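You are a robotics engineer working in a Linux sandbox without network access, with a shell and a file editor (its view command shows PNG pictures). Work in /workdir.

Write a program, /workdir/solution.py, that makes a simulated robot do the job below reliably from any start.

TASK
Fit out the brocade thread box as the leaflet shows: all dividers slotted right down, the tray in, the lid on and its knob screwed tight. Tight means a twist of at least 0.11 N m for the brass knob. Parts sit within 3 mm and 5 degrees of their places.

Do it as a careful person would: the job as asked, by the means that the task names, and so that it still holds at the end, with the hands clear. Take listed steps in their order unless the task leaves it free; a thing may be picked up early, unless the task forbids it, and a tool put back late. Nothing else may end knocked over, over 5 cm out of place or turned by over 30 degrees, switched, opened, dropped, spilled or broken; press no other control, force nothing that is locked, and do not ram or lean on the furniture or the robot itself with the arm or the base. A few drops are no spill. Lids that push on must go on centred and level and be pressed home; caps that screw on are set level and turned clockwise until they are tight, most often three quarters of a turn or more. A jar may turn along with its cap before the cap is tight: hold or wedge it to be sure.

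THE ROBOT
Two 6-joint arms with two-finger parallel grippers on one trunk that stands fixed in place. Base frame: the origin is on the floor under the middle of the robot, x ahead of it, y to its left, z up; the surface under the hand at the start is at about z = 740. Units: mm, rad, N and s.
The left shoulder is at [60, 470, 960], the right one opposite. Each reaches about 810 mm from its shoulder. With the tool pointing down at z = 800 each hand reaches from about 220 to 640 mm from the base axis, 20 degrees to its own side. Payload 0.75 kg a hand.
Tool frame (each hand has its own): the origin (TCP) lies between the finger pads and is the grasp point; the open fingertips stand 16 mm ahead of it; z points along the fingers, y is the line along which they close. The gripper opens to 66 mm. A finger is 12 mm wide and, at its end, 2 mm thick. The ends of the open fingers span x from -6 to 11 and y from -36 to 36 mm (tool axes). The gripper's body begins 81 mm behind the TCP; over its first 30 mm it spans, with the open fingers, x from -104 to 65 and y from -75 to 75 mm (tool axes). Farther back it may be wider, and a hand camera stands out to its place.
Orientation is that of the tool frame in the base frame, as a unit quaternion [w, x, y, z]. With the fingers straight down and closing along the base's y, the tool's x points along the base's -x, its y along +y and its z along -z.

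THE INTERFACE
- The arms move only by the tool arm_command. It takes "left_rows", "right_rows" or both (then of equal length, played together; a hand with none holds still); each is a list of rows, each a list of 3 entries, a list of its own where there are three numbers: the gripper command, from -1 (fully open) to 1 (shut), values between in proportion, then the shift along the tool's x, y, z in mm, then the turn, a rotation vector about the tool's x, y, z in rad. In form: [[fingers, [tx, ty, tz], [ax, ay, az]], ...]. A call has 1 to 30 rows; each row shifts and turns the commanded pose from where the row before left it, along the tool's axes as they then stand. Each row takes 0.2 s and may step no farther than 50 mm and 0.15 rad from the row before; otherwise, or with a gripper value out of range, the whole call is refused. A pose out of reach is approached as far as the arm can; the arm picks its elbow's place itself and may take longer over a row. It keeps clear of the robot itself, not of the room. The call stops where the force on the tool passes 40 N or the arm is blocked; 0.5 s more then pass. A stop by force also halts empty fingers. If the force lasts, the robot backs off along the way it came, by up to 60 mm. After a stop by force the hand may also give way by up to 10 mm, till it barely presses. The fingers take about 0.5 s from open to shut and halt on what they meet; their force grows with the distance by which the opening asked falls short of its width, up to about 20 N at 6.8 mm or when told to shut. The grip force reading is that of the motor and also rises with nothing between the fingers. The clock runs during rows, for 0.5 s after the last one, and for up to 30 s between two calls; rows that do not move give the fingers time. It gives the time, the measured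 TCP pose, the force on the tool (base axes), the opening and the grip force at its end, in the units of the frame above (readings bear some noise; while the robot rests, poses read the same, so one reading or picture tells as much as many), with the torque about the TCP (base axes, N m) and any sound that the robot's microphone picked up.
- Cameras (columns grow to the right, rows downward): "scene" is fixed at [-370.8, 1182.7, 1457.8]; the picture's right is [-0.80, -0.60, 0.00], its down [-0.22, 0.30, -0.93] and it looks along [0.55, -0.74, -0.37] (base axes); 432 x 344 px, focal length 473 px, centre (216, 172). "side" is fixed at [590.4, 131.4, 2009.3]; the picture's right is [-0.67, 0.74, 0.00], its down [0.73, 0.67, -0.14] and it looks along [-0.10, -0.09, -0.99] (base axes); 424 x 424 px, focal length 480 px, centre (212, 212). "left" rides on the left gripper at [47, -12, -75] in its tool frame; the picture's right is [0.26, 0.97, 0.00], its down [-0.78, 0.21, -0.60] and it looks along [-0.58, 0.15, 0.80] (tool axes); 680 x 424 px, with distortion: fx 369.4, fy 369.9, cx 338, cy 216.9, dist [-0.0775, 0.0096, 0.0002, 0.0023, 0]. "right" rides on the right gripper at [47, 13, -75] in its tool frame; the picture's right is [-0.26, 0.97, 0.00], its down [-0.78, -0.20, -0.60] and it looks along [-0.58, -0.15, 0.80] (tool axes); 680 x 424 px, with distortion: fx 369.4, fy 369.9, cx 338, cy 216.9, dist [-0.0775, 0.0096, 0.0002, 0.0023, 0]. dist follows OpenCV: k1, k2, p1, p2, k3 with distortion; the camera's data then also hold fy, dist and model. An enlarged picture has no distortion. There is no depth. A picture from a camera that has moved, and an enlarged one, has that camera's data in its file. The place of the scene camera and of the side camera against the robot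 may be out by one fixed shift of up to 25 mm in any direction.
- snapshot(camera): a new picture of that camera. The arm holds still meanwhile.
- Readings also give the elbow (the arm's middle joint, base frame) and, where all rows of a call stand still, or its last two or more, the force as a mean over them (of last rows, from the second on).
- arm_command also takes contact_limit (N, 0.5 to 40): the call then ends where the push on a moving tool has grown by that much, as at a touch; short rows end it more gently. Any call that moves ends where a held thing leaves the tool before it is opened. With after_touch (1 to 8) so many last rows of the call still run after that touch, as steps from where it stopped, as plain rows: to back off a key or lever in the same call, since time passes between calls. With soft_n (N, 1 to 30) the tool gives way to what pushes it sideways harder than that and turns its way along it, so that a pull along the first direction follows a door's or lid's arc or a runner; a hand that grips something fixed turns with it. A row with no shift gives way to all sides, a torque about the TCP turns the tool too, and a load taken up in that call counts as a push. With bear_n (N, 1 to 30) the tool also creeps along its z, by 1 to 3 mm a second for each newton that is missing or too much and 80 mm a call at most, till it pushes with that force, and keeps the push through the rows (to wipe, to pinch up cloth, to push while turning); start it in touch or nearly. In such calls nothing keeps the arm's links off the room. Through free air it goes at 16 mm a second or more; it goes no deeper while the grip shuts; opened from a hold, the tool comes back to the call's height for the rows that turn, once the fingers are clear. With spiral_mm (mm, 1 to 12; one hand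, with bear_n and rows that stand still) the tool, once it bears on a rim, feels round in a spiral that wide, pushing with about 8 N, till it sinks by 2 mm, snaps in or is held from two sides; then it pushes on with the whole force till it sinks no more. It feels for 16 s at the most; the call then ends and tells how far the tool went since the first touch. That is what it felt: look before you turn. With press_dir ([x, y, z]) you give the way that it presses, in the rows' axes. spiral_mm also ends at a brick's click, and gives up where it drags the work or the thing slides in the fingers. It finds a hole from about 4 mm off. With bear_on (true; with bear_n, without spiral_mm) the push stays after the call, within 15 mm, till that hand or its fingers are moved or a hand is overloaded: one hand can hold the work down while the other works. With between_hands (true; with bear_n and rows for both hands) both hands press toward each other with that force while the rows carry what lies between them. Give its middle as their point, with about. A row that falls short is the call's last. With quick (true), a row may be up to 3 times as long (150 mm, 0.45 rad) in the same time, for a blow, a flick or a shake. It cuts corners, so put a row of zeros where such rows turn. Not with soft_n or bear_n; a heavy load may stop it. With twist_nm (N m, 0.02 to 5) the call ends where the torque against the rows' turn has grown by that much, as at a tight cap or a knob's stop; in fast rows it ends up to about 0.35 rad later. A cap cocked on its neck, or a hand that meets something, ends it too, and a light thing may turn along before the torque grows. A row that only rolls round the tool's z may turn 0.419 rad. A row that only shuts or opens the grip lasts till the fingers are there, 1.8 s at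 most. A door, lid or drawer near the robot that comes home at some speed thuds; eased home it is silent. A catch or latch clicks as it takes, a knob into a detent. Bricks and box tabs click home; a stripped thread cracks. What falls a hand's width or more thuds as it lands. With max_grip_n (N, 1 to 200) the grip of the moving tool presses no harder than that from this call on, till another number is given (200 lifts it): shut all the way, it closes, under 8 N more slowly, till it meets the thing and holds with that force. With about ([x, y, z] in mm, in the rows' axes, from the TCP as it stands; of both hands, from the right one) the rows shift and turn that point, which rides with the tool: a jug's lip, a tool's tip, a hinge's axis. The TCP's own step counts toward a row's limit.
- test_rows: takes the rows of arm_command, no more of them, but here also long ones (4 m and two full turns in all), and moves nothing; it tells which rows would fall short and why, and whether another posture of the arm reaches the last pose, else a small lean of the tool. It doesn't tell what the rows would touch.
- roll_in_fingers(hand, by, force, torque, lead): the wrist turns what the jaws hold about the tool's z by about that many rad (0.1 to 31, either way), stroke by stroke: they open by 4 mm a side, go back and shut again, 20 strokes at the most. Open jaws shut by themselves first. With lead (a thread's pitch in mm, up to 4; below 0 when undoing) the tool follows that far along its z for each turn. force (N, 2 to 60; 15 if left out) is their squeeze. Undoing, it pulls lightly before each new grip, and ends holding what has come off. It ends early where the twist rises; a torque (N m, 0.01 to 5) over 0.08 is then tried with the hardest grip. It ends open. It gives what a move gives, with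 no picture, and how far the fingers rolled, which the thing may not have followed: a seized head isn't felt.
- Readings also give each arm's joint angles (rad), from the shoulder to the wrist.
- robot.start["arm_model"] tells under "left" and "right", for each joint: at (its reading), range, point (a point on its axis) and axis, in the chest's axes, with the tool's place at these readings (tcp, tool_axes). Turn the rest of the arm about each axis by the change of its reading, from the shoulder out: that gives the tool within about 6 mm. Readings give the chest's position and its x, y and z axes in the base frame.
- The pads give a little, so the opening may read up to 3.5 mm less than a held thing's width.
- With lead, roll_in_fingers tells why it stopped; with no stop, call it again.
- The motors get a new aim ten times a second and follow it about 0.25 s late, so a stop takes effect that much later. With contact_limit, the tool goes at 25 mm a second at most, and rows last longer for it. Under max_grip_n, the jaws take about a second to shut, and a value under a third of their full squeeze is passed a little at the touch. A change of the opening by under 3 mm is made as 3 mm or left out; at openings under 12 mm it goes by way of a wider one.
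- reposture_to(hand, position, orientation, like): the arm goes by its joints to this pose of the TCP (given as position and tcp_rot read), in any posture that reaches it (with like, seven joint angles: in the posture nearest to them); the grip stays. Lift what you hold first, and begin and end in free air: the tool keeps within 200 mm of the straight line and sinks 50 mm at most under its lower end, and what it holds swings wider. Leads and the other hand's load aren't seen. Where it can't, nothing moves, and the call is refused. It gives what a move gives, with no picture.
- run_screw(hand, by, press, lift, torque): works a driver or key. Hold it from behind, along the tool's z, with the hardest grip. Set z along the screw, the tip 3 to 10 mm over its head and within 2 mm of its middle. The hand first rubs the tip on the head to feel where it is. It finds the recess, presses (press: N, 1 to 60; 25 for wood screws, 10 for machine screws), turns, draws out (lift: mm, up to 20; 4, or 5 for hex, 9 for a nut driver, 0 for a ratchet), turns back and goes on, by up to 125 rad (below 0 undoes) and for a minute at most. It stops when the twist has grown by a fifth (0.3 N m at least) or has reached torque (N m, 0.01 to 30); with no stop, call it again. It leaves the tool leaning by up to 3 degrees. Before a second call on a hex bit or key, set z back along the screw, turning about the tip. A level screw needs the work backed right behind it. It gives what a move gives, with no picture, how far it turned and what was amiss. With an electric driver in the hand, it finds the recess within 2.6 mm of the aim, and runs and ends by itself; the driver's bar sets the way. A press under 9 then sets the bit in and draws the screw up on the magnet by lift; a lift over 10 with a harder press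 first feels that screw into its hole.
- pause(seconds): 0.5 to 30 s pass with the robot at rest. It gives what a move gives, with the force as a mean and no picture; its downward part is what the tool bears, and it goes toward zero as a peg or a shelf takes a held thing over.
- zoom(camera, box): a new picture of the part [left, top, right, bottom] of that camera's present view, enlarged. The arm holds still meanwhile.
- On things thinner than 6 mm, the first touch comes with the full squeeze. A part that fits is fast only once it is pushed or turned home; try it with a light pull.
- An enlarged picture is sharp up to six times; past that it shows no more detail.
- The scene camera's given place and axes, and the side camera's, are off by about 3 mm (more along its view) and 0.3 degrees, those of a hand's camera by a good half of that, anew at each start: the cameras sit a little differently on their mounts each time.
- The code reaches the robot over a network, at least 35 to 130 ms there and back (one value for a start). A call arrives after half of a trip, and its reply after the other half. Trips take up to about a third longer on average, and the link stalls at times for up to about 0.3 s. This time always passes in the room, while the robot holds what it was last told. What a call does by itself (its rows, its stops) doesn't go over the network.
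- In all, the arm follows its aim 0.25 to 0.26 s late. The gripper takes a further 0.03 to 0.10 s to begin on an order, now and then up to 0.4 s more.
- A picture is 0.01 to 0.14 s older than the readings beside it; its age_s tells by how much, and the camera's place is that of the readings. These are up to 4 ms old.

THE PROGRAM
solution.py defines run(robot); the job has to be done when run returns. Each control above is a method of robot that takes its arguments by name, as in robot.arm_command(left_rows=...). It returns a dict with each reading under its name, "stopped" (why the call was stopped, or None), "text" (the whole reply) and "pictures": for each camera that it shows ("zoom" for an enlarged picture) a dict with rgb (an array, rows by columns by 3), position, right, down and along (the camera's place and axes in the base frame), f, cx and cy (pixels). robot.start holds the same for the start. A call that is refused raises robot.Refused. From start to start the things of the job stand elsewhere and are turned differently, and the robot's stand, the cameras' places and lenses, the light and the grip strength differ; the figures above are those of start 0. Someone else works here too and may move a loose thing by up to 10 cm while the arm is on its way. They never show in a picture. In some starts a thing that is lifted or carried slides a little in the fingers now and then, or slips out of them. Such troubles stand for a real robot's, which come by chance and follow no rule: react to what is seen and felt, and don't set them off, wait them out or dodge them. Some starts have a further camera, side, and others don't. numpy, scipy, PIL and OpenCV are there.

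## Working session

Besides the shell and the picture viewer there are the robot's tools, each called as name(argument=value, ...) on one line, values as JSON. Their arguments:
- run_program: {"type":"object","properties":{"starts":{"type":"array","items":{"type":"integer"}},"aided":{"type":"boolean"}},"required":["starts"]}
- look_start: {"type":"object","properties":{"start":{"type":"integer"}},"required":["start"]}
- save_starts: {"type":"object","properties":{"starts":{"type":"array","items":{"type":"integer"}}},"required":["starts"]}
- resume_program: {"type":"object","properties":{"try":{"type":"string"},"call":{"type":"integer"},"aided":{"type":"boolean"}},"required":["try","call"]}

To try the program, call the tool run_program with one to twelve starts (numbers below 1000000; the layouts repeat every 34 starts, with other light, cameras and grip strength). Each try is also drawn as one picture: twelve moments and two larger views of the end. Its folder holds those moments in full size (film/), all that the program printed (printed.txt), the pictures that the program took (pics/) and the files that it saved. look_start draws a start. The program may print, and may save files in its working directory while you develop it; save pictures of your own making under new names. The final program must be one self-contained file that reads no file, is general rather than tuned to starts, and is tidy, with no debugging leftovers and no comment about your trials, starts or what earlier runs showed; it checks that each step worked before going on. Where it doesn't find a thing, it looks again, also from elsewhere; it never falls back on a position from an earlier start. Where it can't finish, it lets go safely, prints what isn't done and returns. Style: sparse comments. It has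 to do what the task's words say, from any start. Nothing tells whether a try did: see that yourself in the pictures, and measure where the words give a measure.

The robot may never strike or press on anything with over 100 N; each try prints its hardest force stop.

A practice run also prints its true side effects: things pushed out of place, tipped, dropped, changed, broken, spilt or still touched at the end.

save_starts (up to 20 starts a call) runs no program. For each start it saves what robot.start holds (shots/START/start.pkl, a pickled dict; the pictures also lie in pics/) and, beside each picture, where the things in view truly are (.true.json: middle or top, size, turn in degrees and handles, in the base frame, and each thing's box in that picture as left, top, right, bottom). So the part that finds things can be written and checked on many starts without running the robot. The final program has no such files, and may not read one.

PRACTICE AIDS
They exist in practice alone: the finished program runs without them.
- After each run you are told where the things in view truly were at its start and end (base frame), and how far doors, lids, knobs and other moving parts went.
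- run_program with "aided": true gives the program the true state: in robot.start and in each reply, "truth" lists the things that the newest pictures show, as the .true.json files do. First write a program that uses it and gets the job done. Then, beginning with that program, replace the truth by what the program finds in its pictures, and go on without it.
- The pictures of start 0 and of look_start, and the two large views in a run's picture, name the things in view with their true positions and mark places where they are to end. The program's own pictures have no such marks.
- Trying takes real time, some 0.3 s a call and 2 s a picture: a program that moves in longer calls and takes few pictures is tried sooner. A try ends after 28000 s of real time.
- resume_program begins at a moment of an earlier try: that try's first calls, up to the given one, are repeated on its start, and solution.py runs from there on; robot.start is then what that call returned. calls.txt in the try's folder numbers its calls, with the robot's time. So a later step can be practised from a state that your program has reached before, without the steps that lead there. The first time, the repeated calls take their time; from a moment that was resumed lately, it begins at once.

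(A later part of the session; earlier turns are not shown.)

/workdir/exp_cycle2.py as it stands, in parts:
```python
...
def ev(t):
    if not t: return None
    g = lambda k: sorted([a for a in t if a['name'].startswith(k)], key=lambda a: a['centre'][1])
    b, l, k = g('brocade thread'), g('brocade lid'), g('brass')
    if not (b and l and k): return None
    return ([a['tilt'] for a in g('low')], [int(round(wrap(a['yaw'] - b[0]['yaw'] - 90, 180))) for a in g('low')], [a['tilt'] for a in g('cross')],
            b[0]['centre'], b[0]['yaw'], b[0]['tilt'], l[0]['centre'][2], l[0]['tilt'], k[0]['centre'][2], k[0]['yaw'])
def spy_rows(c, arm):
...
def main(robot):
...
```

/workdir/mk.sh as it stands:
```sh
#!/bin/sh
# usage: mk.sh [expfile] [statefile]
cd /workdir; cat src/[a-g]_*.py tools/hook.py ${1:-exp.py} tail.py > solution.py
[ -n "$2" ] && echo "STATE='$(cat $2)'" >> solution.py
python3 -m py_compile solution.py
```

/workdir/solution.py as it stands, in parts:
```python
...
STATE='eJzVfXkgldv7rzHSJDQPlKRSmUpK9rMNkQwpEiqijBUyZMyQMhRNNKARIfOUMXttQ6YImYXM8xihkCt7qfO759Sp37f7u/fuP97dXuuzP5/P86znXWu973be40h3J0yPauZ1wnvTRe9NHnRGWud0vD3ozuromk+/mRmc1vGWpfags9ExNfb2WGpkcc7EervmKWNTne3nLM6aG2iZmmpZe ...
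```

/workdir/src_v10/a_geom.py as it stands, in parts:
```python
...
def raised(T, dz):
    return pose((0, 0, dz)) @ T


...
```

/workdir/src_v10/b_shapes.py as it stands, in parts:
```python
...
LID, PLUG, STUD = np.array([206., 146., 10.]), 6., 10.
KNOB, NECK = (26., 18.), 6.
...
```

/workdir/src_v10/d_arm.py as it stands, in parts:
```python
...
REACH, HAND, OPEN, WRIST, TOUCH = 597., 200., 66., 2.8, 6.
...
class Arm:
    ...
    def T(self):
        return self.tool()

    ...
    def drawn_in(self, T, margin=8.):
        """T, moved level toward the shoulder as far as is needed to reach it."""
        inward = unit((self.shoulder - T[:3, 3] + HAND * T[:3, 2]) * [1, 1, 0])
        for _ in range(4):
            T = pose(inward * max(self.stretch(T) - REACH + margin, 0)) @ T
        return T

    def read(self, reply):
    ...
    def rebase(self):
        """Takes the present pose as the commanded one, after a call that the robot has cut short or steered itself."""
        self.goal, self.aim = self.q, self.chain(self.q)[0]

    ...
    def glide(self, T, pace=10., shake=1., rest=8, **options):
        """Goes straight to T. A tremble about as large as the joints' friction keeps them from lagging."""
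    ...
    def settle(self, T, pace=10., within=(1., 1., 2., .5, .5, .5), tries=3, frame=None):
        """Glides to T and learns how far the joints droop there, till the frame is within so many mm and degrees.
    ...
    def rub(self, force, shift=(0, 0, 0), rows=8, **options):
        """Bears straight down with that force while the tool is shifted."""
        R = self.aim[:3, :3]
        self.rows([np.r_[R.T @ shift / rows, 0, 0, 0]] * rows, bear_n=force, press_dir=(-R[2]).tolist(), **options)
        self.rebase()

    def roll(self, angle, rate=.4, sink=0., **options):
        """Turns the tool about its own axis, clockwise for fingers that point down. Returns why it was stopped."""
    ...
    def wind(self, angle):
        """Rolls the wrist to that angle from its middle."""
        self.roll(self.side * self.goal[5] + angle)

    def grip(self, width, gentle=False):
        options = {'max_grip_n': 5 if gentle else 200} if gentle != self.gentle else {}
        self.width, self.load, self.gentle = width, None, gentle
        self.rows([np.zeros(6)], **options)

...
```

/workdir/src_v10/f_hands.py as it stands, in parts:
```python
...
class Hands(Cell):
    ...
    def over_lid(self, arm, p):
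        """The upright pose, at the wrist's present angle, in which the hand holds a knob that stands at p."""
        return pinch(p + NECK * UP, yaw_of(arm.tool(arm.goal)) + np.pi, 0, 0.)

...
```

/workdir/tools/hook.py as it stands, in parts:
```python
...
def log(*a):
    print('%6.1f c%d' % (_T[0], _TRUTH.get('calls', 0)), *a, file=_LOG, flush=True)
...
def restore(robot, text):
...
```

```bash
cd /workdir && cat src/g_*.py; cat exp.py tail.py
```

```text
# ---------------------------------------------------------------- the job

# The near end of the rack's outer rail, by which the board is drawn, and the radius at which its friction acts.
STUB, DRAG_RADIUS = np.array([RAILS_AT[0], -156., 3.]), 235.
# The room that the hands need between the box and other things.
ROOM = {'long': 22., 'cross': 22., 'low': 22., 'tray': 12., 'lid': 12., 'knob': 38., 'rack': 10.}


class Job(Hands):
    """Brings the work within reach and fits the parts."""

    def __init__(self, robot):
        super().__init__(robot)
        self.parts, self.drawn = [], []

    def base_of(self, part):
        return {'low': self.tray, 'knob': self.lid}.get(part.kind, self.box)

    def seats_in_box(self, part):
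        """The poses that a part may have in the finished box."""
        base, seat = self.base_of(part), SEATS[part.kind][self.of_kind(part.kind).index(part)]
        return turns_of(part.kind, seat if base is self.box else SEATS[base.kind][0] @ seat)

    def efforts(self, kind, starts, ends, upright=False):
        """What it costs to take a part from a start to one of the ends, by [start,] arm, end and grasp."""
        grasps, costs = grasps_of(kind, upright)
        return np.stack([costs + arm.strain(starts[..., None, None, :, :] @ grasps, 30)
                         + arm.strain(ends[..., None, :, :] @ grasps, HOLDS[kind][4]) for arm in self.arms], -3)

    def barred(self, part, upright=False):
        """For each grasp, infinite if the hand would meet another thing on its way there, else zero."""
        _, depth, width, _, _ = HOLDS[part.hold]
        points = np.vstack([apply(t.T, t.shape.points) for t in self.things if t is not part and t.carrier is not part
                            and not (part.hold in DIVIDERS and t.kind in (*DIVIDERS, 'rack') and not t.done)])
        if part is not self.lid:
            points = np.vstack([points, apply(self.lid.T, (LID[2] + STUD) * UP)])
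        points = points[np.linalg.norm(points - part.p, axis=1) < 260]
        return np.array([np.inf if clashes(T, width + 14, points) or clashes(raised(T, depth + 40), OPEN, points) else 0
                         for T in part.T @ grasps_of(part.hold, upright)[0]])

    def choose(self, part, ends, upright=False):
        """The best arm, grasp and end for taking a part to one of the ends, or None."""
        costs = self.efforts(part.hold, part.T, ends, upright) + self.barred(part, upright)
        grasps = grasps_of(part.hold, upright)[0]
        for index in np.argsort(costs, axis=None)[:np.isfinite(costs).sum()]:
            a, end, g = np.unravel_index(index, costs.shape)
            arm, T, U = self.arms[a], part.T @ grasps[g], ends[end] @ grasps[g]
            if arm.can(T, U, *[arm.drawn_in(raised(V, 130)) for V in (T, U)]):
                log('=====', part.kind, arm.name, 'cost %.1f' % costs[a, end, g], 'lean %.0f' % (180 - tilt_of(grasps[g])))  #dev
                return arm, grasps[g], end
        return None

    def board_path(self, shift):
        """The poses that the rack goes through when its stub is drawn by that shift."""
        path, n = [self.rack.T], int(np.linalg.norm(shift) / 40) + 1
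        for _ in range(n):
            stub = apply(path[-1], STUB)
            r = stub - apply(path[-1], np.r_[BOARD.mean(0), STUB[2]])
            turn = np.cross(r, shift / n) / (DRAG_RADIUS ** 2 + r @ r)
            path.append(pose(shift / n) @ about(stub, turn) @ path[-1])
        return path

    def pick_cost(self, M):
        """How ill the parts would lie for the arms after a displacement M."""
        total = 0
        for part in self.parts:
            grasps, costs = grasps_of(part.hold)
            total += min((costs + arm.strain(M @ part.T @ grasps, 30)).min() for arm in self.arms)
        return total

    def draw_board(self):
        """Draws the board nearer if the parts on it are too far out."""
        home, shifts = self.rack.T, grid((-160, -40), (-15, 101), 20)
        paths = [(np.linalg.norm(shift) / 4 + 25, self.board_path(shift)) for shift in shifts]
        paths.sort(key=lambda o: o[0] + self.pick_cost(o[1][-1] @ inv(home)))
        options = []
        for cost, path in [(0, [home])] + paths:
            self.rack.put(path[-1])
            if np.isfinite(self.pick_cost(np.eye(4))):
                options.append((cost + self.box_places()[0][0], path))
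            if sum(np.isfinite(o[0]) for o in options) > 4:
                break
        self.rack.put(home)
        cost, path = min(options, key=lambda o: o[0], default=(0, [home]))
        log('draw', cost, [round(o[0]) for o in options if np.isfinite(o[0])], show(path[-1] @ inv(path[0])), apply(path[-1], STUB) - apply(path[0], STUB))  #dev
        if len(path) > 1:
            self.drawn = path
            self.move_board(path[1:])
            on_board = self.box.rel
            self.locate(self.box)
            self.rack.put(self.box.T @ inv(on_board))
            self.box.rel = on_board

    def move_board(self, path):
        grasp = pinch(STUB, np.pi / 2, 0)
        arm = self.nearer(self.rack.p)
        self.park(arm.mate)
        view = self.survey(arm, apply(self.rack.T, (0, -80, 0)), 0, 330)
        found = self.measure(view, self.rack, (3., 1.), (1., .3))
        if found.good(.45, 40):
            grasp = inv(self.rack.T) @ self.grounded(view, self.rack, found.T) @ grasp
        self.drag(arm, self.rack, grasp, RAIL[0], path)

    def locate(self, thing):
        """Measures a standing thing that has been moved."""
        view = self.survey(self.nearer(thing.p), thing.p, 0, 400)
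        found = self.measure(view, thing, (8., 4.), tries=4)
        if found.good(*SEARCH[thing.kind][3:5]):
            thing.put(self.grounded(view, thing, found.T))
        else:
            self.find(thing, [view])

    def fitting_costs(self, places):
        """What it costs to fit all parts with the box at each of these places."""
        total = np.zeros(len(places))
        for part in self.parts:
            open_ = np.isfinite(total)
            ends, upright = places[open_, None] @ self.seats_in_box(part), part is self.knob
            costs = self.efforts(part.hold, part.T, ends, upright).min((1, 2, 3))
            if part is self.knob:
                grasps = grasps_of('knob', True)[0]
                costs = np.min([costs] + [arm.strain(ends[:, :1] @ grasps, 30).min(1) + 30 for arm in self.arms], 0)
            total[open_] += costs
        return total

    def box_places(self):
        """The places that the box can be slid to, with their costs, best first; None stands for where it is."""
        box = self.box
        options = [(self.fitting_costs(box.T[None])[0], None)]
        shifts = grid((-260, -200), (30, 200), 12)
        shifts = shifts[self.inside(box.p + shifts) > 45]
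        for turn in np.radians([-24, -12, 0, 12, 24]):
            free, knob_free = np.ones((2, len(shifts)), bool)
            for share in (.25, .5, .75, 1):
                ghost = Thing('box', box.T @ turned((0, 0, 0), turn * share))
                for thing in self.things:
                    if thing is not box:
                        mask = knob_free if thing is self.knob else free
                        mask &= gap(ghost, thing, share * shifts) > (ROOM[thing.kind] if share == 1 else 6)
            places = shifted(ghost.T, shifts[free])
            costs = self.fitting_costs(places) + 20 + 20 * ~knob_free[free] + np.linalg.norm(shifts[free], axis=1) / 25
            options += zip(costs + abs(turn) * 12 + np.maximum(70 - self.inside(places[:, :3, 3]), 0) / 4, places)
        return sorted(options, key=lambda o: o[0])

    def wall_hold(self, to):
        """The best arm and grasp on a wall for sliding the box to that pose, or None."""
        way, options = unit(offset(self.box.T, to)[:3]), []
        for yaw, side, shift, lean in product(np.arange(4) * np.pi / 2, (1, -1), (0, -20, -40), (10, 22, 34)):
            along, out = rot([0, 0, yaw]).T[:2]
            point = side * out * (BOX - WALL) / 2 + shift * along + (BOX[2] - 18) * UP
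            grasp = pinch(point, yaw, lean)
            for arm in self.arms:
                cost = arm.strain(np.array([self.box.T, to]) @ grasp, 26).sum() + abs(np.cross(point, way)[2]) + lean / 2
                options += [(cost, arm, grasp)] if np.isfinite(cost) else []
        options.sort(key=lambda o: o[0])
        return next(((arm, grasp) for _, arm, grasp in options if arm.can(self.box.T @ grasp, to @ grasp)), None)

    def slide_box(self):
        """Slides the box to where both arms reach it; false if it is there already."""
        for cost, to in self.box_places():
            log('box place', cost, None if to is None else show(to))  #dev
            if not np.isfinite(cost):
                raise Trouble('there is no place for the box from which all parts are within reach')
            if to is None:
                return False
            if self.wall_hold(to):
                break
        knob, ghosts = self.knob, [Thing('box', between(self.box.T, to, s)) for s in np.linspace(0, 1, 7)]
        for hops in range(4):
            clear = min(gap(ghost, knob) for ghost in ghosts) > 5 and gap(ghosts[-1], knob) > ROOM['knob'] - 8
            handy = np.isfinite(self.efforts('knob', knob.T, to @ self.seats_in_box(knob), True)).any()
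            if clear and (handy or hops > 1):
                arm, grasp = self.wall_hold(to)
                self.park(arm.mate)
                self.drag(arm, self.box, grasp, WALL, [to])
                self.locate(self.box)
                return True
            self.retry(knob, lambda: self.set_aside(knob, ghosts))
        raise Trouble('the knob stays in the way of the box')

    def set_aside(self, part, boxes):
        """Moves a part to a spot clear of the boxes from which it can be fitted to the last, or toward such a spot."""
        spots = grid((200, -600), (820, 560), 15, self.floor)
        spots = spots[self.inside(spots) > (27 if part is self.knob else 45)]
        others = [t for t in self.things if t is not part and not t.done] + [self.rest]
        seats, upright = boxes[-1].T @ self.seats_in_box(part), part is self.knob
        fittings = seats[:, None] @ grasps_of(part.hold, upright)[0]
        fitters = [arm for arm in self.arms if np.isfinite(arm.strain(fittings, 30)).any()]
        options, barred, (grasps, leans) = [], self.barred(part), grasps_of(part.hold)
        for turn in np.arange(8) * np.pi / 4:
            ghost = Thing(part.kind, turned((0, 0, 0), turn))
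            room = np.min([gap(ghost, t, spots) - (25 if t is self.box else 0) for t in others], 0)
            free, places, room = spots[room > 12], shifted(ghost.T, spots[room > 12]), room[room > 12]
            later = self.efforts(part.hold, places, seats, upright).min((1, 2, 3))
            margin = np.min([gap(ghost, box, free) for box in boxes] + [gap(ghost, boxes[-1], free) - 25], 0)
            later[margin < 15] = np.inf
            later += np.maximum(40 - margin, 0) / 2
            for arm in fitters:
                leeway = gap(ghost, self.box, free + 90 * unit((arm.shoulder - free) * [1, 1, 0]))
                relay = 60 + (leans + arm.strain(places[:, None] @ grasps, 30)).min(1)
                later = np.where(leeway > 45, np.minimum(later, relay), later)
            costs = (self.efforts(part.hold, part.T, places) + barred).min((0, 2)) + later
            options += zip(costs + np.maximum(40 - room, 0) / 2, places)
        for cost, T in sorted(options, key=lambda o: o[0])[:40]:
            way = np.isfinite(cost) and self.choose(part, T[None])
            if way:
                log('aside', cost, show(T))  #dev
                self.park(way[0].mate)
                self.take(way[0], part, way[1])
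                self.set_down(way[0], part, T)
                return True
        raise Trouble(f'the {part.kind} is out of reach')

    def retry(self, part, attempt):
        """Repeats an attempt till it works, and looks for the part again whenever it was lost."""
        for _ in range(6):
            try:
                if attempt():
                    return
            except Lost as lost:
                log('LOST', lost)  #dev
                print(f'Looking for the {part.kind} again: {lost}.')
                self.recover(part)
        raise Trouble(f'the {part.kind} could not be fitted')

    def recover(self, part):
        if part.carrier is not self.rack:
            part.attach(self.rack)
        for arm in self.arms:
            if arm.T[2, 3] < CLEAR - 20:
                arm.grip(HOLDS[part.hold][2] + 14)
                self.leave(arm)
            arm.width = OPEN
        if part.kind in DIVIDERS:
            part.hold = part.kind
            self.find_fallen(part)
        else:
            part.resting = True
            self.find(part)

    def take_lying(self, arm, card, grasp):
        """Lifts a lying divider by its edges and takes it back from the other hand by that grasp.

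        If the fingers have no room beside it, it is only pushed clear, and the result is false."""
        card.hold, lying = card.kind + BY_EDGES, card.T
        grasps, costs = grasps_of(card.hold)
        costs = costs + arm.strain(lying @ grasps, 30) + np.where((lying @ grasps)[:, 2, 2] < -.75, 0, np.inf)
        for shift in sorted(grid((-28, -28), (29, 29), 7), key=np.linalg.norm):
            card.put(pose(shift) @ lying)
            free = costs + self.barred(card)
            if np.isfinite(free).any():
                break
        else:
            raise Trouble(f'a fallen {card.kind} divider cannot be reached')
        card.put(lying)
        log('lying', shift, free.min(), grasps[free.argmin()][:3, 3])  #dev
        self.park(arm.mate)
        if shift.any():
            self.push(arm, card, shift + 4 * unit(shift), lying @ grasps[costs.argmin()])
            self.recover(card)
            return False
        self.take(arm, card, grasps[free.argmin()])
        self.hand_over(card, end_grasp(card.kind))
        self.hand_over(card, grasp)
        return True

    def fit_part(self, part):
        base = self.base_of(part)
        taken = [t.p for t in self.of_kind(part.kind) if t.done and t is not part]
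        free = [s for s in SEATS[part.kind] if all(np.linalg.norm(apply(base.T, s[:3, 3]) - p) > 15 for p in taken)]
        # The seats farthest from the watching hand come first, so that no divider hides the next.
        watcher = self.nearer(part.p).mate.shoulder
        seats = turns_of(part.kind, max(free, key=lambda s: np.linalg.norm(apply(base.T, s[:3, 3]) - watcher)))
        lying = part.kind in DIVIDERS and part.T[2, 2] < .85
        way = self.choose(Thing(part.kind, level(part.T)) if lying else part, base.T @ seats, part is self.knob)
        if way is None:
            if part.kind in DIVIDERS or part is self.lid:
                raise Trouble(f'the {part.kind} is out of reach')
            return not self.set_aside(part, [self.box])
        arm, grasp, i = way
        if lying and not self.take_lying(arm, part, grasp):
            return False
        if part is self.knob:
            self.park(arm.mate)
        else:
            self.watch(arm.mate)
        if not lying:
            self.take(arm, part, grasp)
        place = {'tray': self.lower_in, 'lid': self.put_lid, 'knob': self.screw_on}.get(part.kind, self.slot_in)
        try:
            place(arm, part, base, seats[i])
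        except Slipped:
            if part is self.knob or np.linalg.norm((part.p - apply(base.T, seats[i][:3, 3]))[:2]) > 15:
                raise
            self.let_go(arm, part, base, seats[i])
            self.leave(arm)
        part.done = part is self.knob or (self.lid_seated() if part is self.lid else self.seated(arm, part, seats[i]))
        return part.done

    def seated(self, arm, part, seat):
        """Looks whether a divider or the tray is right down: with the other hand's camera and, in doubt, with its own."""
        near, wide = spread([1, 1, 3], [1, 1, 2]), spread([3, 3, 12], [7, 7, 3])
        for eye, own in ((arm.mate, near), (arm, near), (arm, wide)):
            if eye is arm:
                self.survey(arm, self.box.p, 0, 330)
            part.rel = seat
            seen = self.sight(eye, part.carrier, part, own)
            miss = apply(inv(seat) @ part.rel, part.shape.corners) - part.shape.corners
            log('SEATED?', part.kind, seen, miss.min(0), miss.max(0))  #dev
            if seen and (miss < 3.5).all() and (miss > [-3.5, -3.5, -6]).all():
                part.rel = seat
                return True
            if seen and eye is arm:
                return False
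        raise Lost(f'the {part.kind} is not in its seat')

    def lid_seated(self):
        """Looks from both sides whether all corners of the lid are down."""
        box, lid = self.box, self.lid
        if lid.carrier is not box:
            return False
        seat = min(turns_of('lid', SEATS['lid'][0]), key=lambda s: abs(wrap(yaw_of(s) - yaw_of(lid.rel))))
        seen, places = [], []
        for eye in sorted(self.arms, key=lambda arm: arm is not self.watched):
            self.park(eye.mate)
            self.watch(eye, 50, 18)
            lid.rel = seat
            if self.sight(eye, box, lid, spread([1, 1, 3], [1.5, 1.5, .5])):
                seen.append(lid.rel)
            places.append(level(box.T, BOX[2]))
        box.put(between(*places, .5))
        if not seen:
            raise Lost('the lid is not on the box')
        heights = [(apply(T, lid.shape.corners) - apply(seat, lid.shape.corners))[:, 2].max() for T in seen]
        log('LID?', np.round(heights, 1), show(places[0]), show(places[1]))  #dev
        lid.done = np.mean(heights) < 4.3
        lid.rel = seat if lid.done else between(seen[0], seen[-1], .5)
        return lid.done

    def work(self):
        self.look_around()
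        self.parts = [t for kind in SEATS for t in self.of_kind(kind)]
        checkpoint(self, 'looked')  #dev
        self.arrange()

    def arrange(self):
        self.draw_board()
        for _ in range(3):
            if not self.slide_box():
                break
        if np.linalg.norm(self.box.p - self.places[0][:3, 3]) > 60:
            self.calibrate()
        self.finish()

    def finish(self):
        for part in self.parts:
            if not part.done:
                checkpoint(self, part.kind)  #dev
                self.retry(part, lambda: self.fit_part(part))
        self.lid.hold, self.lid.done = 'lid by knob', False
        self.retry(self.lid, lambda: self.lid_seated() or self.fit_part(self.lid))
        checkpoint(self, 'end')  #dev

    def free_hand(self, arm):
        for part in self.things:
            if part.carrier is arm and arm.load:
                self.set_down(arm, part, part.origin)
        if arm.T[2, 3] < CLEAR - 20:
            arm.grip(min(arm.opening + 11, OPEN))
            self.leave(arm)

    def tidy_up(self):
        """Lets go of everything, pushes the board back and takes the hands away."""
        steps = [(self.free_hand, arm) for arm in self.arms]
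        if self.drawn:
            steps.append((self.move_board, self.drawn[-2::-1]))
        for step, argument in steps + [(self.park, arm) for arm in self.arms]:
            try:
                step(argument)
            except Exception as trouble:
                log('TIDY', trouble)  #dev
                print('While tidying up:', trouble)


def run(robot):
    job = Job(robot)
    try:
        job.work()
    except Exception as trouble:
        log(_tb.format_exc())  #dev
        print('Stopped:', trouble)
    job.tidy_up()
    leans(job, 'tidied')  #dev
    left = [part.kind for part in job.parts if not part.done] if job.parts else list(SEATS)
    print('Not fitted: ' + ', '.join(left) if left else 'All parts are fitted and the knob is tight.')
main = run
def run(robot):
    try: main(Spy(robot))
    except Exception as e:
        log(_tb.format_exc()); print('EXC',repr(e))
```

```bash
cd /workdir && cat exp_cycle.py; echo ------; cat exp_cycle2.py; echo -----; cat tools/ev.py; echo ----; cat tools/ed.py; echo ----; cat tools/leanstat.py; ls runs | tail -30; cat exp_kdrop.py
```

```text
_LAST = [None]
def ev(t):
    if not t: return None
    g = lambda k: sorted([a for a in t if a['name'].startswith(k)], key=lambda a: a['centre'][1])
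    b, l, k = g('brocade thread'), g('brocade lid'), g('brass')
    if not (b and l and k): return None
    return ([a['tilt'] for a in g('low')], [int(round(wrap(a['yaw'] - b[0]['yaw'] - 90, 180))) for a in g('low')], [a['tilt'] for a in g('cross')],
            b[0]['centre'], b[0]['yaw'], b[0]['tilt'], l[0]['centre'][2], l[0]['tilt'], k[0]['centre'][2], k[0]['yaw'])
def spy_rows(c, arm):
    real = arm.rows
    def rows(r, **o):
        reply = real(r, **o)
        who = [f.name for f in _tb.extract_stack()[:-1] if f.name not in ('rows', 'follow', 'main', 'run', '<module>')][-3:]
        e = ev(reply.get('truth'))
        if LIVE is False: e = ev(c.robot.snapshot(camera='scene').get('truth'))
        log('EV', '/'.join(who), len(r), 'w%.0f' % arm.width, e, np.round(arm.T[:3, 3] - c.lid.p, 1), arm.force, arm.twist)
        return reply
    arm.rows = rows
LIVE = True
def main(robot):
    global LIVE
    c = restore(robot, STATE)
    for a in c.arms: a.__dict__.setdefault('gentle', False); a.read(robot.start); a.rebase()
    lid = c.lid
    arm = min(c.arms, key=lambda a: np.linalg.norm(a.T[:3, 3] - lid.p))
    arm.width = KNOB[0] + 11
    arm.glide(raised(arm.T, 30), 5)
    c.find_stud(arm, lid, 5.); c.find_stud(arm, lid)
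    p = apply(lid.T, (0, 0, LID[2] + 1))
    arm.settle(c.over_lid(arm, p + 30 * UP), 10)
    arm.settle(c.over_lid(arm, p), 5, (1, 1, 1.5, .5, .5, 2), 3)
    a = ev(robot.snapshot(camera='scene')['truth'])
    arm.grip(0); arm.roll(-1., .1)
    b = ev(_TRUTH['reply'].get('truth'))
    log('LIVE?', a, b); LIVE = b is not None and a[-1] != b[-1]
    arm.grip(KNOB[0] + 11)
    spy_rows(c, arm)
    for cycle in range(CYCLES):
        for _ in range(3):
            arm.wind(WRIST); arm.settle(c.over_lid(arm, p), 5, (1, 1, 1.5, .5, .5, 2), 5)
            arm.grip(0); arm.roll(-2 * WRIST + .5, .3, 3.); arm.grip(KNOB[0] + 11)
        for _ in range(6):
            c.rewind(arm, p)
            arm.grip(0)
            snug = arm.roll(2 * WRIST, .3, 3., twist_nm=.06)
            arm.grip(KNOB[0] + 11)
            if snug and c.tighten(arm, p): break
        p[:2] = arm.T[:2, 3]
CYCLES = 8
------
_LAST = [None]
def ev(t):
    if not t: return None
    g = lambda k: sorted([a for a in t if a['name'].startswith(k)], key=lambda a: a['centre'][1])
    b, l, k = g('brocade thread'), g('brocade lid'), g('brass')
    if not (b and l and k): return None
    return ([a['tilt'] for a in g('low')], [int(round(wrap(a['yaw'] - b[0]['yaw'] - 90, 180))) for a in g('low')], [a['tilt'] for a in g('cross')],
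            b[0]['centre'], b[0]['yaw'], b[0]['tilt'], l[0]['centre'][2], l[0]['tilt'], k[0]['centre'][2], k[0]['yaw'])
def spy_rows(c, arm):
    real = arm.rows
    def rows(r, **o):
        reply = real(r, **o)
        who = [f.name for f in _tb.extract_stack()[:-1] if f.name not in ('rows', 'follow', 'main', 'run', '<module>')][-3:]
        e = ev(reply.get('truth'))
        if LIVE is False: e = ev(c.robot.snapshot(camera='scene').get('truth'))
        log('EV', '/'.join(who), len(r), 'w%.0f' % arm.width, e, np.round(arm.T[:3, 3] - c.lid.p, 1), arm.force, arm.twist)
        return reply
    arm.rows = rows
LIVE = True
def main(robot):
    c = restore(robot, STATE)
    for a in c.arms: a.__dict__.setdefault('gentle', False); a.read(robot.start); a.rebase()
    lid = c.lid
    arm = min(c.arms, key=lambda a: np.linalg.norm(a.T[:3, 3] - lid.p))
    arm.width = KNOB[0] + 11
    p = np.r_[arm.T[:2, 3], lid.p[2] + LID[2] + 1]
    arm.settle(c.over_lid(arm, p), 5); arm.grip(0); T = arm.T
    arm.glide(raised(T, 15), 1.5, 0, 0); arm.glide(arm.drawn_in(raised(T, 120)), 10, 0, 0)
    e0 = ev(robot.snapshot(camera='scene')['truth']); log('FIRST', e0)
    arm.settle(raised(T, 12), 8, (.7, .7, 1.5, .5, .5, .5), 5); arm.glide(raised(T, -2), 1.5)
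    for k in range(8):
        e0 = ev(_TRUTH['reply'].get('truth')); log('FIRST', e0)
        if e0[6] < 829 and not e0[7]: break
        t = {a['name']: np.array(a['centre']) for a in _TRUTH['reply']['truth']}
        arm.rub(3., (t['brocade thread box'] - t['brocade lid']) * [2, 2, 0] + [(-1) ** k, (-1) ** (k // 2), 0], 8)
    arm.grip(KNOB[0] + 11)
    p[:2] = arm.T[:2, 3]
    if not e0[0] or e0[6] > 829: return
    spy_rows(c, arm)
    rng = np.random.default_rng(0)
    def here():
        e = ev(_TRUTH['reply'].get('truth'))
        return p + np.r_[np.array(e[3][:2]) - e0[3][:2], 0]
    def at(angle, off=(0, 0, 0), tries=2):
        arm.wind(angle); arm.settle(c.over_lid(arm, here() + off), 5, (1, 1, 1.5, .5, .5, 2), tries)
    def undo():
        at(1.5); arm.grip(0); arm.roll(-.05, sink=8.); arm.roll(-.6, .03); arm.roll(-2.4, .15, -6.); arm.grip(KNOB[0] + 11)
    log('MODE slow snug')
    for i in range(8):
        undo(); at(-WRIST); arm.grip(0)
        for k in range(7):
            if arm.roll(.85, .03, .6, twist_nm=.06): break
        arm.grip(KNOB[0] + 11)
    log('MODE lid drop')
    for i in range(8):
        at(rng.uniform(-1, 1)); arm.grip(0); arm.glide(raised(arm.T, 3.5), 1.5, 0, 3); arm.grip(KNOB[0] + 11)
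    log('MODE askew grip')
    for i in range(10):
        at(i * .3 - 1.5); T = arm.tool(arm.goal); arm.settle(T @ pose((0, 3 * (-1) ** i, 0)), 3, tries=1); arm.grip(0); arm.grip(KNOB[0] + 11)
    log('MODE fast snug')
    for i in range(10):
        undo(); at(-WRIST); arm.grip(0)
        arm.roll(2 * WRIST, .3, 3., twist_nm=.06)
        arm.grip(KNOB[0] + 11)
-----
import sys, re, ast
last = None
for l in open(f'runs/{sys.argv[1]}/log.txt'):
    if 'STOPPED' in l or 'MODE' in l or 'tighten [' in l: print('      ', l[7:110].rstrip())
    m = re.search(r'(c\d+) EV (\S+) (\d+) (w\d+) (\(.*\)) (.*)', l)
    if not m: continue
    e = ast.literal_eval(m.group(5))
    key = (e[0], e[2], e[4], e[5], e[7])
    if last and (key[:2] != last[0][:2] or abs(key[2] - last[0][2]) > 1 or e[5] or e[7] or e[6] > 829 or max(abs(a - b) for a, b in zip(e[3], last[1])) > 1):
        print(m.group(1), '/'.join(m.group(2).split('/')[-2:]).replace('_run_code', ''), m.group(3), m.group(4), e[0], e[1], e[2], 'dyaw', key[2] - last[0][2], 'dp', [a - b for a, b in zip(e[3], last[1])], 'lid', e[6], e[7], m.group(6).split()[-1])
    last = key, e[3]
----
def sub(f, a, b, n=1):
    s = open(f).read()
    assert s.count(a) >= 1, (f, a)
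    if n == 1: assert s.count(a) == 1, (f, a, s.count(a))
    open(f, 'w').write(s.replace(a, b))
def cut(f, a, b, new):
    s = open(f).read(); i = s.index(a); j = s.index(b, i + 1) if b else len(s)
    open(f, 'w').write(s[:i] + new + s[j:])
A, B, C, D, E, F, G = ['/workdir/src/' + n for n in ('a_geom.py', 'b_shapes.py', 'c_vision.py', 'd_arm.py', 'e_cell.py', 'f_hands.py', 'g_job.py')]
----
import glob, re, sys
for f in sorted(glob.glob('runs/*/log.txt')):
    if f[5:8] < sys.argv[1]: continue
    L = open(f).read().split('\n')
    ls = {m.group(1): m.group(2) for l in L for m in [re.search(r'LEANS (\w+) (\[.*?\] \[.*?\])', l)] if m}
    if 'caught' not in ls or 'end' not in ls: continue
    i = max(i for i, l in enumerate(L) if 'LEANS caught' in l)
    def lid(l):
        m = re.search(r'fit v\d+ lid .*true \[(.*?)\] \S+ (\S+)', l); return m and (m.group(1), m.group(2))
    before = [lid(l) for l in L[:i] if lid(l)][-1]; after = [lid(l) for l in L[i:] if lid(l)][0]
    snug = [' '.join(l.split()[5:]) for l in L[i:] if 'stroke True' in l]
    print(f[5:-8], ls['caught'], '->', ls['end'], before, after, [s[:30] for s in snug])
051_start1009
052_start1003
053_start1000
054_start1001
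055_start1002
056_start1004
057_start163
058_start163
059_start163
060_start163
061_start160
062_start160
063_start163
064_start163
065_start164
065_start165
065_start166
065_start167
065_start168
065_start169
065_start170
065_start171
065_start172
065_start173
065_start174
065_start175
066_start174
067_start174
068_start174
069_start174
def knob_truth(c):
    for cam in ('scene', 'right', 'left'):
        t = [a for a in c.robot.snapshot(camera=cam).get('truth') or [] if a['name'] == 'brass knob']
        if t: return t[0]
def main(robot):
    c = restore(robot, STATE)
    for a in c.arms: a.__dict__.setdefault('gentle', False)
    rng = np.random.default_rng(1)
    knob = c.knob
    for h, v in ((50, 0), (80, 0), (110, 0), (140, 0), (60, 12), (100, 12), (140, 12), (140, 25), (140, 25)):
        arm, grasp, i = c.choose(knob, knob.T[None], True) or c.choose(knob, knob.T[None])
        home = knob.T
        c.park(arm.mate)
        c.take(arm, knob, grasp)
        T = raised(home, h) @ inv(knob.rel)
        step = unit((np.array([400., -170., 0]) - home[:3, 3]) * [1, 1, 0]) * v
        arm.glide(T, 15)
        arm.load = None; arm.width = KNOB[0] + 5
        arm.rows([np.r_[arm.aim[:3, :3].T @ step, 0, 0, 0]] * 4); arm.rebase()
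        arm.width = OPEN; c.rise(arm); c.robot.pause(seconds=3)
        t = knob_truth(c)
        log('KDROP', h, v, np.round(T[:3, 3]), t)
        print(h, v, t and (t['centre'], t['tilt']))
        if not t or t['tilt'] > 10: break
        c.recover(knob)
```

```bash
cd /workdir && grep -n -E "KNOB|stroke|tighten|LEANS|pinch|tug|CHECKPOINT" runs/065_start174/log.txt | tail -45; ls runs/065_start174 | head -40
```

```text
202: 173.7 c90 CHECKPOINT 90 looked
209: 199.3 c101 pinched rack 11.8 [-0.8  0.  -0.4] [-0.1 -0.2  0. ] [ 1.2 -1.2 -0.4]
218: 240.7 c119 pinched box 4.7 [-1.3  1.2 -0.8] [-0.2  0.1  0.1] [ 1.9 -1.2  0.6]
240: 316.7 c163 CHECKPOINT 163 long
270: 391.9 c198 CHECKPOINT 198 long
303: 459.5 c232 CHECKPOINT 232 cross
337: 537.2 c269 CHECKPOINT 269 cross
374: 621.2 c310 CHECKPOINT 310 cross
407: 691.7 c344 CHECKPOINT 344 tray
446: 777.4 c384 CHECKPOINT 384 low
476: 851.8 c421 CHECKPOINT 421 low
508: 925.0 c458 CHECKPOINT 458 low
540: 999.3 c495 CHECKPOINT 495 lid
541: 999.3 c496 LEANS lid [0, 0, 0] [0, 0, 0] [0, 0] [0] [0]
567:1092.2 c536 CHECKPOINT 536 knob
568:1092.2 c537 LEANS knob [0, 0, 0] [0, 0, 0] [0, 0] [0] [0]
584:1141.6 c561 KNOB stood [-18.2 -29.5  -0.7] t0.4 [1.4 2.  2. ] 25.0 true (array([-19., -30.,  10.]), 0, [375.0, 20.0, 828.0], 0)
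589:1155.3 c568 pinch 25.0 [-0.7 -0.6  0.8] [ 0.1 -0.2 -0.2]
591:1161.9 c572 pinch 25.0 [0.5 0.3 0.1] [-0.3  0.2  0.1]
599:1196.5 c593 KNOB over [ 0.2 -0.3 13.9] t0.3 [-0.7 -0.3 -0.7] 24.5 true (array([ 0., -1., 24.]), 1, [375.0, 20.0, 828.0], 0)
600:1201.1 c596 KNOB down [0.8 0.3 6. ] t0.4 [1.8 3.2 3.5] 24.4 true (array([ 0.,  0., 16.]), 0, [376.0, 20.0, 828.0], 0)
601:1208.7 c599 KNOB turned [0.9 0.6 5.7] t0.5 [-0.3 -0.4  2.3] 24.4 true (array([ 0.,  0., 16.]), 0, [376.0, 21.0, 828.0], 0)
602:1215.1 c604 tug 179 lift 4.6 [-0.07 -0.05  0.07] [-0.3 -1.9 -2.7]
603:1220.0 c607 KNOB caught [0.6 0.5 6.6] t0.5 [-5.5 -5.5 -1.5] 24.4 true (array([ 0.,  0., 16.]), 0, [376.0, 21.0, 829.0], 0)
604:1220.0 c608 LEANS caught [0, 0, 0] [0, 0, 0] [0, 0] [0] [0]
606:1232.9 c613 stroke False 24.2 0.06 [1.4 0.8 3.4] [ 0.2  1.  22. ]
611:1256.8 c621 stroke False 25.0 0.05 [-1.4  0.2  2.1] [-0.1  0.1 19.8]
615:1276.7 c628 stroke False 24.8 0.06 [-3.7 -3.8  2.3] [ 0.3  0.1 21.1]
617:1292.0 c633 stroke False 24.2 0.0 [0.3 0.9 0.1] [ 0.2  0.7 20.1]
621:1310.0 c640 stroke False 24.8 0.03 [-2.2 -1.9  0. ] [ 0.5 -0.2 21.3]
625:1328.8 c647 stroke False 25.0 0.07 [1.1 0.7 1.6] [ 0.4 -0.  20.5]
630:1345.0 c654 stroke True 24.5 -0.18 [-4.5 -5.4 -0.9] [ 0.6  0.1 22.8]
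635:1367.5 c670 tighten [0.02, 0.0, 0.0] [0.17 0.2  0.19 0.2  0.32 0.24]
643:1411.9 c694 CHECKPOINT 694 end
644:1411.9 c695 LEANS end [0, 0, 6] [0, 1, 2] [0, 0] [0] [0]
650:1434.2 c705 pinched rack 11.8 [ 0.3 -0.3  0.1] [-0.  -0.2  0.3] [ 0.2 -1.7 -0.7]
652:1445.5 c712 LEANS tidied [0, 0, 6] [0, 1, 2] [0, 0] [0] [0]
calls.txt
film
film.png
joints.pkl
log.txt
pics
printed.txt
solution.py
state0090.b64
state0163.b64
state0198.b64
state0232.b64
state0269.b64
state0310.b64
state0344.b64
state0384.b64
state0421.b64
state0458.b64
state0495.b64
state0536.b64
state0694.b64
v001.jpg
v001.pkl
v002.jpg
v002.pkl
v003.jpg
v003.pkl
v004.jpg
v004.pkl
v005.jpg
v005.pkl
v006.jpg
v006.pkl
v007.jpg
v007.pkl
v008.jpg
v008.pkl
v009.jpg
v009.pkl
v010.jpg
```

```bash
cd /workdir && for r in 066 067 068 069; do echo == $r; grep -c EV runs/${r}_start174/log.txt; head -c 600 runs/${r}_start174/log.txt | head -3; done; python3 tools/ev.py 069_start174 | cut -c1-170 | head -70
```

```text
== 066
0
== 067
469
1353.7 c538    settle 0 [-0.2  1.7  5.3] [ 0.9 -0.4  1.6] [1.  1.8 1.2]
1356.4 c539    settle 1 [-0.8 -0.2 -0.3] [0.1 0.1 0.7] [-2.1 -2.3 -2. ]
1368.5 c551   fit v093 lid 0.43/54/100 [377.6  20.5 815.9] yaw 93.9 tilt 0.0 step [ 0.4 -1.4 -0.6] [-0. -0.  5.] true [376.0, 20.0] 818.0 -86.0 0
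== 068
0
   0.0 c537 FIRST ([], [], [], [376.0, 21.0, 785.0], -87.0, 0, 828.0, 0, 838.0, -143.0)
== 069
244
1349.1 c537    settle 0 [-0.2  2.8  6.7] [ 1.  -0.4  1.5] [3.2 3.6 0.7]
1351.7 c538    settle 1 [0.8 1.9 4.3] [ 0.5 -0.3  0.7] [-2.5 -3.6 -0.5]
1354.4 c539    settle 2 [ 0.  -0.1 -1.4] [0.1 0.1 0.2] [3.1 4.3 0.4]
       c546 MODE slow snug
c560 /roll 29 w0 [0, 0, 6] [-2, -1, -2] [] dyaw 0.0 dp [0.0, 0.0, 0.0] lid 832.0 1 0.02
       c561 STOPPED arm_command stopped in row 10 (right hand): the torque grew by the amount asked; the comma
c561 /roll 29 w0 [0, 0, 6] [-2, -1, -2] [] dyaw 0.0 dp [0.0, 0.0, 0.0] lid 832.0 0 -0.01
c574 /roll 29 w0 [0, 0, 6] [-2, -1, -2] [] dyaw 0.0 dp [0.0, 0.0, 0.0] lid 833.0 0 0.02
c575 /roll 29 w0 [0, 0, 6] [-2, -1, -2] [] dyaw 0.0 dp [0.0, 0.0, 0.0] lid 830.0 1 0.03
c576 /roll 29 w0 [0, 0, 6] [-2, -1, -2] [] dyaw 0.0 dp [-1.0, 0.0, 0.0] lid 832.0 1 0.04
       c577 STOPPED arm_command stopped in row 19 (right hand): the torque grew by the amount asked; the comma
c577 /roll 29 w0 [0, 0, 6] [-2, -2, -2] [] dyaw 0.0 dp [0.0, 0.0, 0.0] lid 832.0 1 0.02
c585 undo/roll 17 w0 [0, 0, 6] [-2, -1, -2] [] dyaw 0.0 dp [0.0, 0.0, 0.0] lid 832.0 0 -0.05
c591 /roll 29 w0 [0, 0, 6] [-2, -1, -2] [] dyaw 0.0 dp [0.0, 0.0, 0.0] lid 833.0 0 0.05
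c592 /roll 29 w0 [0, 0, 6] [-2, -1, -2] [] dyaw 0.0 dp [0.0, 0.0, 0.0] lid 833.0 0 0.05
c593 /roll 29 w0 [0, 0, 6] [-2, -2, -2] [] dyaw 0.0 dp [0.0, 0.0, 0.0] lid 835.0 0 0.01
c594 /roll 29 w0 [0, 0, 6] [-2, -2, -2] [] dyaw 0.0 dp [0.0, 0.0, 0.0] lid 834.0 0 0.03
       c595 STOPPED arm_command stopped in row 8 (right hand): the torque grew by the amount asked; the comman
c595 /roll 29 w0 [0, 0, 6] [-2, -2, -2] [] dyaw 0.0 dp [0.0, 0.0, 0.0] lid 834.0 0 0.02
c596 /grip 1 w37 [0, 0, 6] [-2, -2, -2] [] dyaw 0.0 dp [0.0, 0.0, 0.0] lid 834.0 0 -0.02
c597 wind/roll 2 w37 [0, 0, 6] [-2, -2, -2] [] dyaw 0.0 dp [0.0, 0.0, 0.0] lid 834.0 0 0.02
c598 settle/glide 11 w37 [0, 0, 6] [-2, -2, -2] [] dyaw 0.0 dp [0.0, 0.0, 0.0] lid 834.0 0 -0.05
c599 settle/glide 10 w37 [0, 0, 6] [-2, -2, -2] [] dyaw 0.0 dp [0.0, 0.0, 0.0] lid 834.0 0 0.0
c600 undo/grip 1 w0 [0, 0, 6] [-2, -2, -2] [] dyaw 0.0 dp [0.0, 0.0, 0.0] lid 834.0 0 0.0
c601 undo/roll 1 w0 [0, 0, 6] [-2, -2, -2] [] dyaw 0.0 dp [0.0, 0.0, 0.0] lid 834.0 0 -0.09
c602 undo/roll 21 w0 [0, 0, 6] [-2, -2, -2] [] dyaw 0.0 dp [0.0, 0.0, 0.0] lid 834.0 0 -0.02
c603 undo/roll 17 w0 [0, 0, 6] [-2, -2, -2] [] dyaw 0.0 dp [1.0, 0.0, 0.0] lid 834.0 0 -0.03
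c604 undo/grip 1 w37 [0, 0, 6] [-2, -2, -2] [] dyaw 0.0 dp [0.0, 0.0, 0.0] lid 834.0 0 0.02
c605 wind/roll 4 w37 [0, 0, 6] [-2, -2, -2] [] dyaw 0.0 dp [0.0, 0.0, 0.0] lid 834.0 0 0.01
c606 settle/glide 10 w37 [0, 0, 6] [-2, -2, -2] [] dyaw 0.0 dp [0.0, 1.0, 0.0] lid 834.0 0 0.01
c607 /grip 1 w0 [0, 0, 6] [-2, -2, -2] [] dyaw 0.0 dp [0.0, -1.0, 0.0] lid 834.0 0 0.04
       c608 STOPPED arm_command stopped in row 3 (right hand): the torque grew by the amount asked; the comman
c608 /roll 29 w0 [0, 0, 6] [-2, -2, -2] [] dyaw 0.0 dp [0.0, 0.0, 0.0] lid 834.0 0 -0.01
c609 /grip 1 w37 [0, 0, 6] [-2, -2, -2] [] dyaw 0.0 dp [0.0, 0.0, 0.0] lid 834.0 0 -0.01
c610 wind/roll 11 w37 [0, 0, 6] [-2, -2, -2] [] dyaw 0.0 dp [0.0, 0.0, 0.0] lid 834.0 0 0.0
c611 settle/glide 10 w37 [0, 0, 6] [-2, -2, -2] [] dyaw 0.0 dp [0.0, 0.0, 0.0] lid 834.0 0 0.02
c612 undo/grip 1 w0 [0, 0, 6] [-2, -1, -2] [] dyaw 0.0 dp [0.0, 1.0, 0.0] lid 834.0 0 0.0
c613 undo/roll 1 w0 [0, 0, 6] [-2, -1, -2] [] dyaw 0.0 dp [0.0, 0.0, 0.0] lid 833.0 0 -0.09
c614 undo/roll 21 w0 [0, 0, 6] [-2, -1, -2] [] dyaw 0.0 dp [0.0, 0.0, 0.0] lid 834.0 0 0.0
c615 undo/roll 17 w0 [0, 0, 6] [-2, -1, -2] [] dyaw 0.0 dp [0.0, 1.0, 0.0] lid 834.0 0 -0.04
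c616 undo/grip 1 w37 [0, 0, 6] [-2, -1, -2] [] dyaw 0.0 dp [0.0, 0.0, 0.0] lid 834.0 0 -0.01
c617 wind/roll 4 w37 [0, 0, 6] [-2, -1, -2] [] dyaw 0.0 dp [0.0, 0.0, 0.0] lid 834.0 0 -0.02
c618 settle/glide 10 w37 [0, 0, 6] [-2, -1, -2] [] dyaw 0.0 dp [0.0, 0.0, 0.0] lid 834.0 0 -0.03
c619 /grip 1 w0 [0, 0, 6] [-2, -1, -2] [] dyaw 0.0 dp [0.0, 0.0, 0.0] lid 834.0 0 -0.01
       c620 STOPPED arm_command stopped in row 3 (right hand): the torque grew by the amount asked; the comman
c620 /roll 29 w0 [0, 0, 6] [-2, -1, -2] [] dyaw 0.0 dp [0.0, 0.0, 0.0] lid 834.0 0 0.02
c621 /grip 1 w37 [0, 0, 6] [-2, -1, -2] [] dyaw 0.0 dp [0.0, 0.0, 0.0] lid 834.0 0 -0.02
c622 wind/roll 11 w37 [0, 0, 6] [-2, -1, -2] [] dyaw 0.0 dp [0.0, 0.0, 0.0] lid 834.0 0 -0.02
c623 settle/glide 10 w37 [0, 0, 6] [-2, -1, -2] [] dyaw 0.0 dp [0.0, 0.0, 0.0] lid 834.0 0 -0.01
c624 undo/grip 1 w0 [0, 0, 6] [-2, -1, -2] [] dyaw 0.0 dp [0.0, 0.0, 0.0] lid 834.0 0 0.02
c625 undo/roll 1 w0 [0, 0, 6] [-2, -1, -2] [] dyaw 0.0 dp [0.0, 0.0, 0.0] lid 833.0 0 -0.22
c626 undo/roll 21 w0 [0, 0, 6] [-2, -1, -2] [] dyaw 0.0 dp [1.0, 0.0, 0.0] lid 834.0 0 -0.05
c627 undo/roll 17 w0 [0, 0, 6] [-2, -1, -2] [] dyaw 0.0 dp [0.0, 0.0, 0.0] lid 834.0 0 -0.03
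c628 undo/grip 1 w37 [0, 0, 6] [-2, -1, -2] [] dyaw 0.0 dp [0.0, 0.0, 0.0] lid 834.0 0 -0.01
c629 wind/roll 4 w37 [0, 0, 6] [-2, -1, -2] [] dyaw 0.0 dp [0.0, 0.0, 0.0] lid 834.0 0 -0.04
c630 settle/glide 10 w37 [0, 0, 6] [-2, -1, -2] [] dyaw 0.0 dp [0.0, 0.0, 0.0] lid 834.0 0 -0.01
c631 /grip 1 w0 [0, 0, 6] [-2, -1, -2] [] dyaw 0.0 dp [0.0, 0.0, 0.0] lid 834.0 0 -0.05
       c632 STOPPED arm_command stopped in row 29 (right hand): the torque grew by the amount asked; the comma
c632 /roll 29 w0 [0, 0, 6] [-2, -1, -2] [] dyaw 0.0 dp [0.0, 0.0, 0.0] lid 834.0 0 0.02
c633 /grip 1 w37 [0, 0, 6] [-2, -1, -2] [] dyaw 0.0 dp [0.0, 0.0, 0.0] lid 834.0 0 -0.01
c634 wind/roll 9 w37 [0, 0, 6] [-2, -1, -2] [] dyaw 0.0 dp [0.0, 0.0, 0.0] lid 834.0 0 0.01
c635 settle/glide 10 w37 [0, 0, 6] [-2, -1, -2] [] dyaw 0.0 dp [0.0, 0.0, 0.0] lid 834.0 0 0.0
c636 undo/grip 1 w0 [0, 0, 6] [-2, -1, -2] [] dyaw 0.0 dp [0.0, 0.0, 0.0] lid 834.0 0 0.03
c637 undo/roll 1 w0 [0, 0, 6] [-2, -1, -2] [] dyaw 0.0 dp [0.0, 1.0, 0.0] lid 833.0 0 -0.04
c638 undo/roll 21 w0 [0, 0, 6] [-2, -1, -2] [] dyaw 0.0 dp [0.0, 0.0, 0.0] lid 833.0 0 -0.13
c639 undo/roll 17 w0 [0, 0, 6] [-2, -1, -2] [] dyaw 0.0 dp [0.0, 0.0, 0.0] lid 834.0 0 -0.02
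c640 undo/grip 1 w37 [0, 0, 6] [-2, -1, -2] [] dyaw 0.0 dp [0.0, 0.0, 0.0] lid 834.0 0 -0.01
c641 wind/roll 4 w37 [0, 0, 6] [-2, -1, -2] [] dyaw 0.0 dp [0.0, 0.0, 0.0] lid 834.0 0 -0.08
c642 settle/glide 10 w37 [0, 0, 6] [-2, -1, -2] [] dyaw 0.0 dp [0.0, 0.0, 0.0] lid 834.0 0 0.0
c643 /grip 1 w0 [0, 0, 6] [-2, -1, -2] [] dyaw 0.0 dp [0.0, 0.0, 0.0] lid 834.0 0 0.01
       c644 STOPPED arm_command stopped in row 3 (right hand): the torque grew by the amount asked; the comman
c644 /roll 29 w0 [0, 0, 6] [-2, -1, -2] [] dyaw 0.0 dp [0.0, 0.0, 0.0] lid 834.0 0 -0.01
c645 /grip 1 w37 [0, 0, 6] [-2, -1, -2] [] dyaw 0.0 dp [0.0, 0.0, 0.0] lid 834.0 0 0.03Exception ignored on flushing sys.stdout:
BrokenPipeError: [Errno 32] Broken pipe
```

```bash
cd /workdir && python3 - <<'E'
s = open('exp_cycle2.py').read()
head = s[:s.index('def main')]
open('exp_cycle3.py', 'w').write(head + '''def main(robot):
    c = restore(robot, STATE)
    for a in c.arms: a.__dict__.setdefault('gentle', False); a.read(robot.start); a.rebase()
    lid = c.lid
    arm = min(c.arms, key=lambda a: np.linalg.norm(a.T[:3, 3] - lid.p))
    arm.width = KNOB[0] + 11
    p = np.r_[arm.T[:2, 3], lid.p[2] + LID[2] + 1]
    arm.settle(c.over_lid(arm, p), 5); arm.grip(0); T = arm.T
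    arm.glide(raised(T, 15), 1.5, 0, 0); arm.glide(arm.drawn_in(raised(T, 120)), 10, 0, 0)
    e0 = ev(robot.snapshot(camera='scene')['truth']); log('FIRST', e0)
    arm.settle(raised(T, 12), 8, (.7, .7, 1.5, .5, .5, .5), 5); arm.glide(raised(T, -2), 1.5)
    for k in range(8):
        e0 = ev(_TRUTH['reply'].get('truth')); log('FIRST', e0)
        if e0[6] < 829 and not e0[7]: break
        t = {a['name']: np.array(a['centre']) for a in _TRUTH['reply']['truth']}
        arm.rub(3., (t['brocade thread box'] - t['brocade lid']) * [2, 2, 0] + [(-1) ** k, (-1) ** (k // 2), 0], 8)
    arm.grip(KNOB[0] + 11)
    p[:2] = arm.T[:2, 3]
    if not e0[0] or e0[6] > 829: return
    spy_rows(c, arm)
    def here():
        e = ev(_TRUTH['reply'].get('truth'))
        return p + np.r_[np.array(e[3][:2]) - e0[3][:2], 0]
    def at(angle, off=(0, 0, 0), tries=3):
        arm.wind(angle); arm.settle(c.over_lid(arm, here() + off), 5, (1, 1, 1.5, .5, .5, 2), tries)
    def undo(n):
        at(WRIST); arm.grip(0); arm.roll(-.6, .1, bear_n=n); arm.roll(-4, .3, bear_n=n); arm.grip(KNOB[0] + 11)
    for n, rate in ((8., .3), (8., .15), (14., .3)):
        log('MODE bear', n, rate)
        for i in range(3):
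            undo(n); undo(n)
            for k in range(4):
                at(-WRIST); arm.grip(0)
                arm.rub(n, rows=2)
                for part in range(int(2 * WRIST / rate / 29) + 1):
                    snug = arm.roll(2 * WRIST / (int(2 * WRIST / rate / 29) + 1), rate, bear_n=n, twist_nm=.06)
                    if snug: break
                arm.grip(KNOB[0] + 11)
                if snug: break
            at(-WRIST)
            arm.grip(0); tw = []
            for k in range(8):
                arm.roll(.05, bear_n=n); tw.append(arm.twist)
            log('tighten [', tw)
            arm.grip(KNOB[0] + 11)
''')
E
./mk.sh exp_cycle3.py runs/065_start174/state0536.b64 && echo ok
```

```text
ok
```

resume_program(try="065_start174", call=655, aided=true)

```text
start 174: the program ran to its end; ended at 1419 s after 33 calls; force stops 0; side effects: none; picture: runs/070_start174/film.png
truly, at the start (base frame, mm): low divider middle [365.0, 250.0, 757.0], turned -90.0 degrees; cross divider middle [405.0, 250.0, 766.0], turned -90.0 degrees; low divider middle [445.0, 250.0, 757.0], turned -90.0 degrees; cross divider middle [485.0, 250.0, 766.0], turned -90.0 degrees; long divider middle [525.0, 250.0, 766.0], turned -90.0 degrees; low divider middle [565.0, 250.0, 757.0], turned -90.0 degrees; cross divider middle [605.0, 250.0, 766.0], turned -90.0 degrees; long divider middle [645.0, 250.0, 766.0], turned -90.0 degrees; lift-out tray middle [415.0, -270.0, 759.0], turned -87.0 degrees; brocade lid middle [595.0, -270.0, 768.0], turned -92.0 degrees; brass knob middle [335.0, -95.0, 755.0], turned -24.0 degrees; brocade thread box middle [525.0, -10.0, 785.0], turned -90.0 degrees; cartonnage board middle [505.0, -10.0, 749.0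], turned -90.0 degrees
truly, at the end (base frame, mm): brocade lid middle [383.0, 31.0, 828.0], turned -85.0 degrees; brass knob middle [383.0, 31.0, 840.0], turned 18.0 degrees; brocade thread box middle [383.0, 32.0, 785.0], turned -85.0 degrees; cartonnage board middle [495.0, -35.0, 749.0], turned -87.0 degrees
EXC Trouble('a pose is beyond the reach of the right arm')
```

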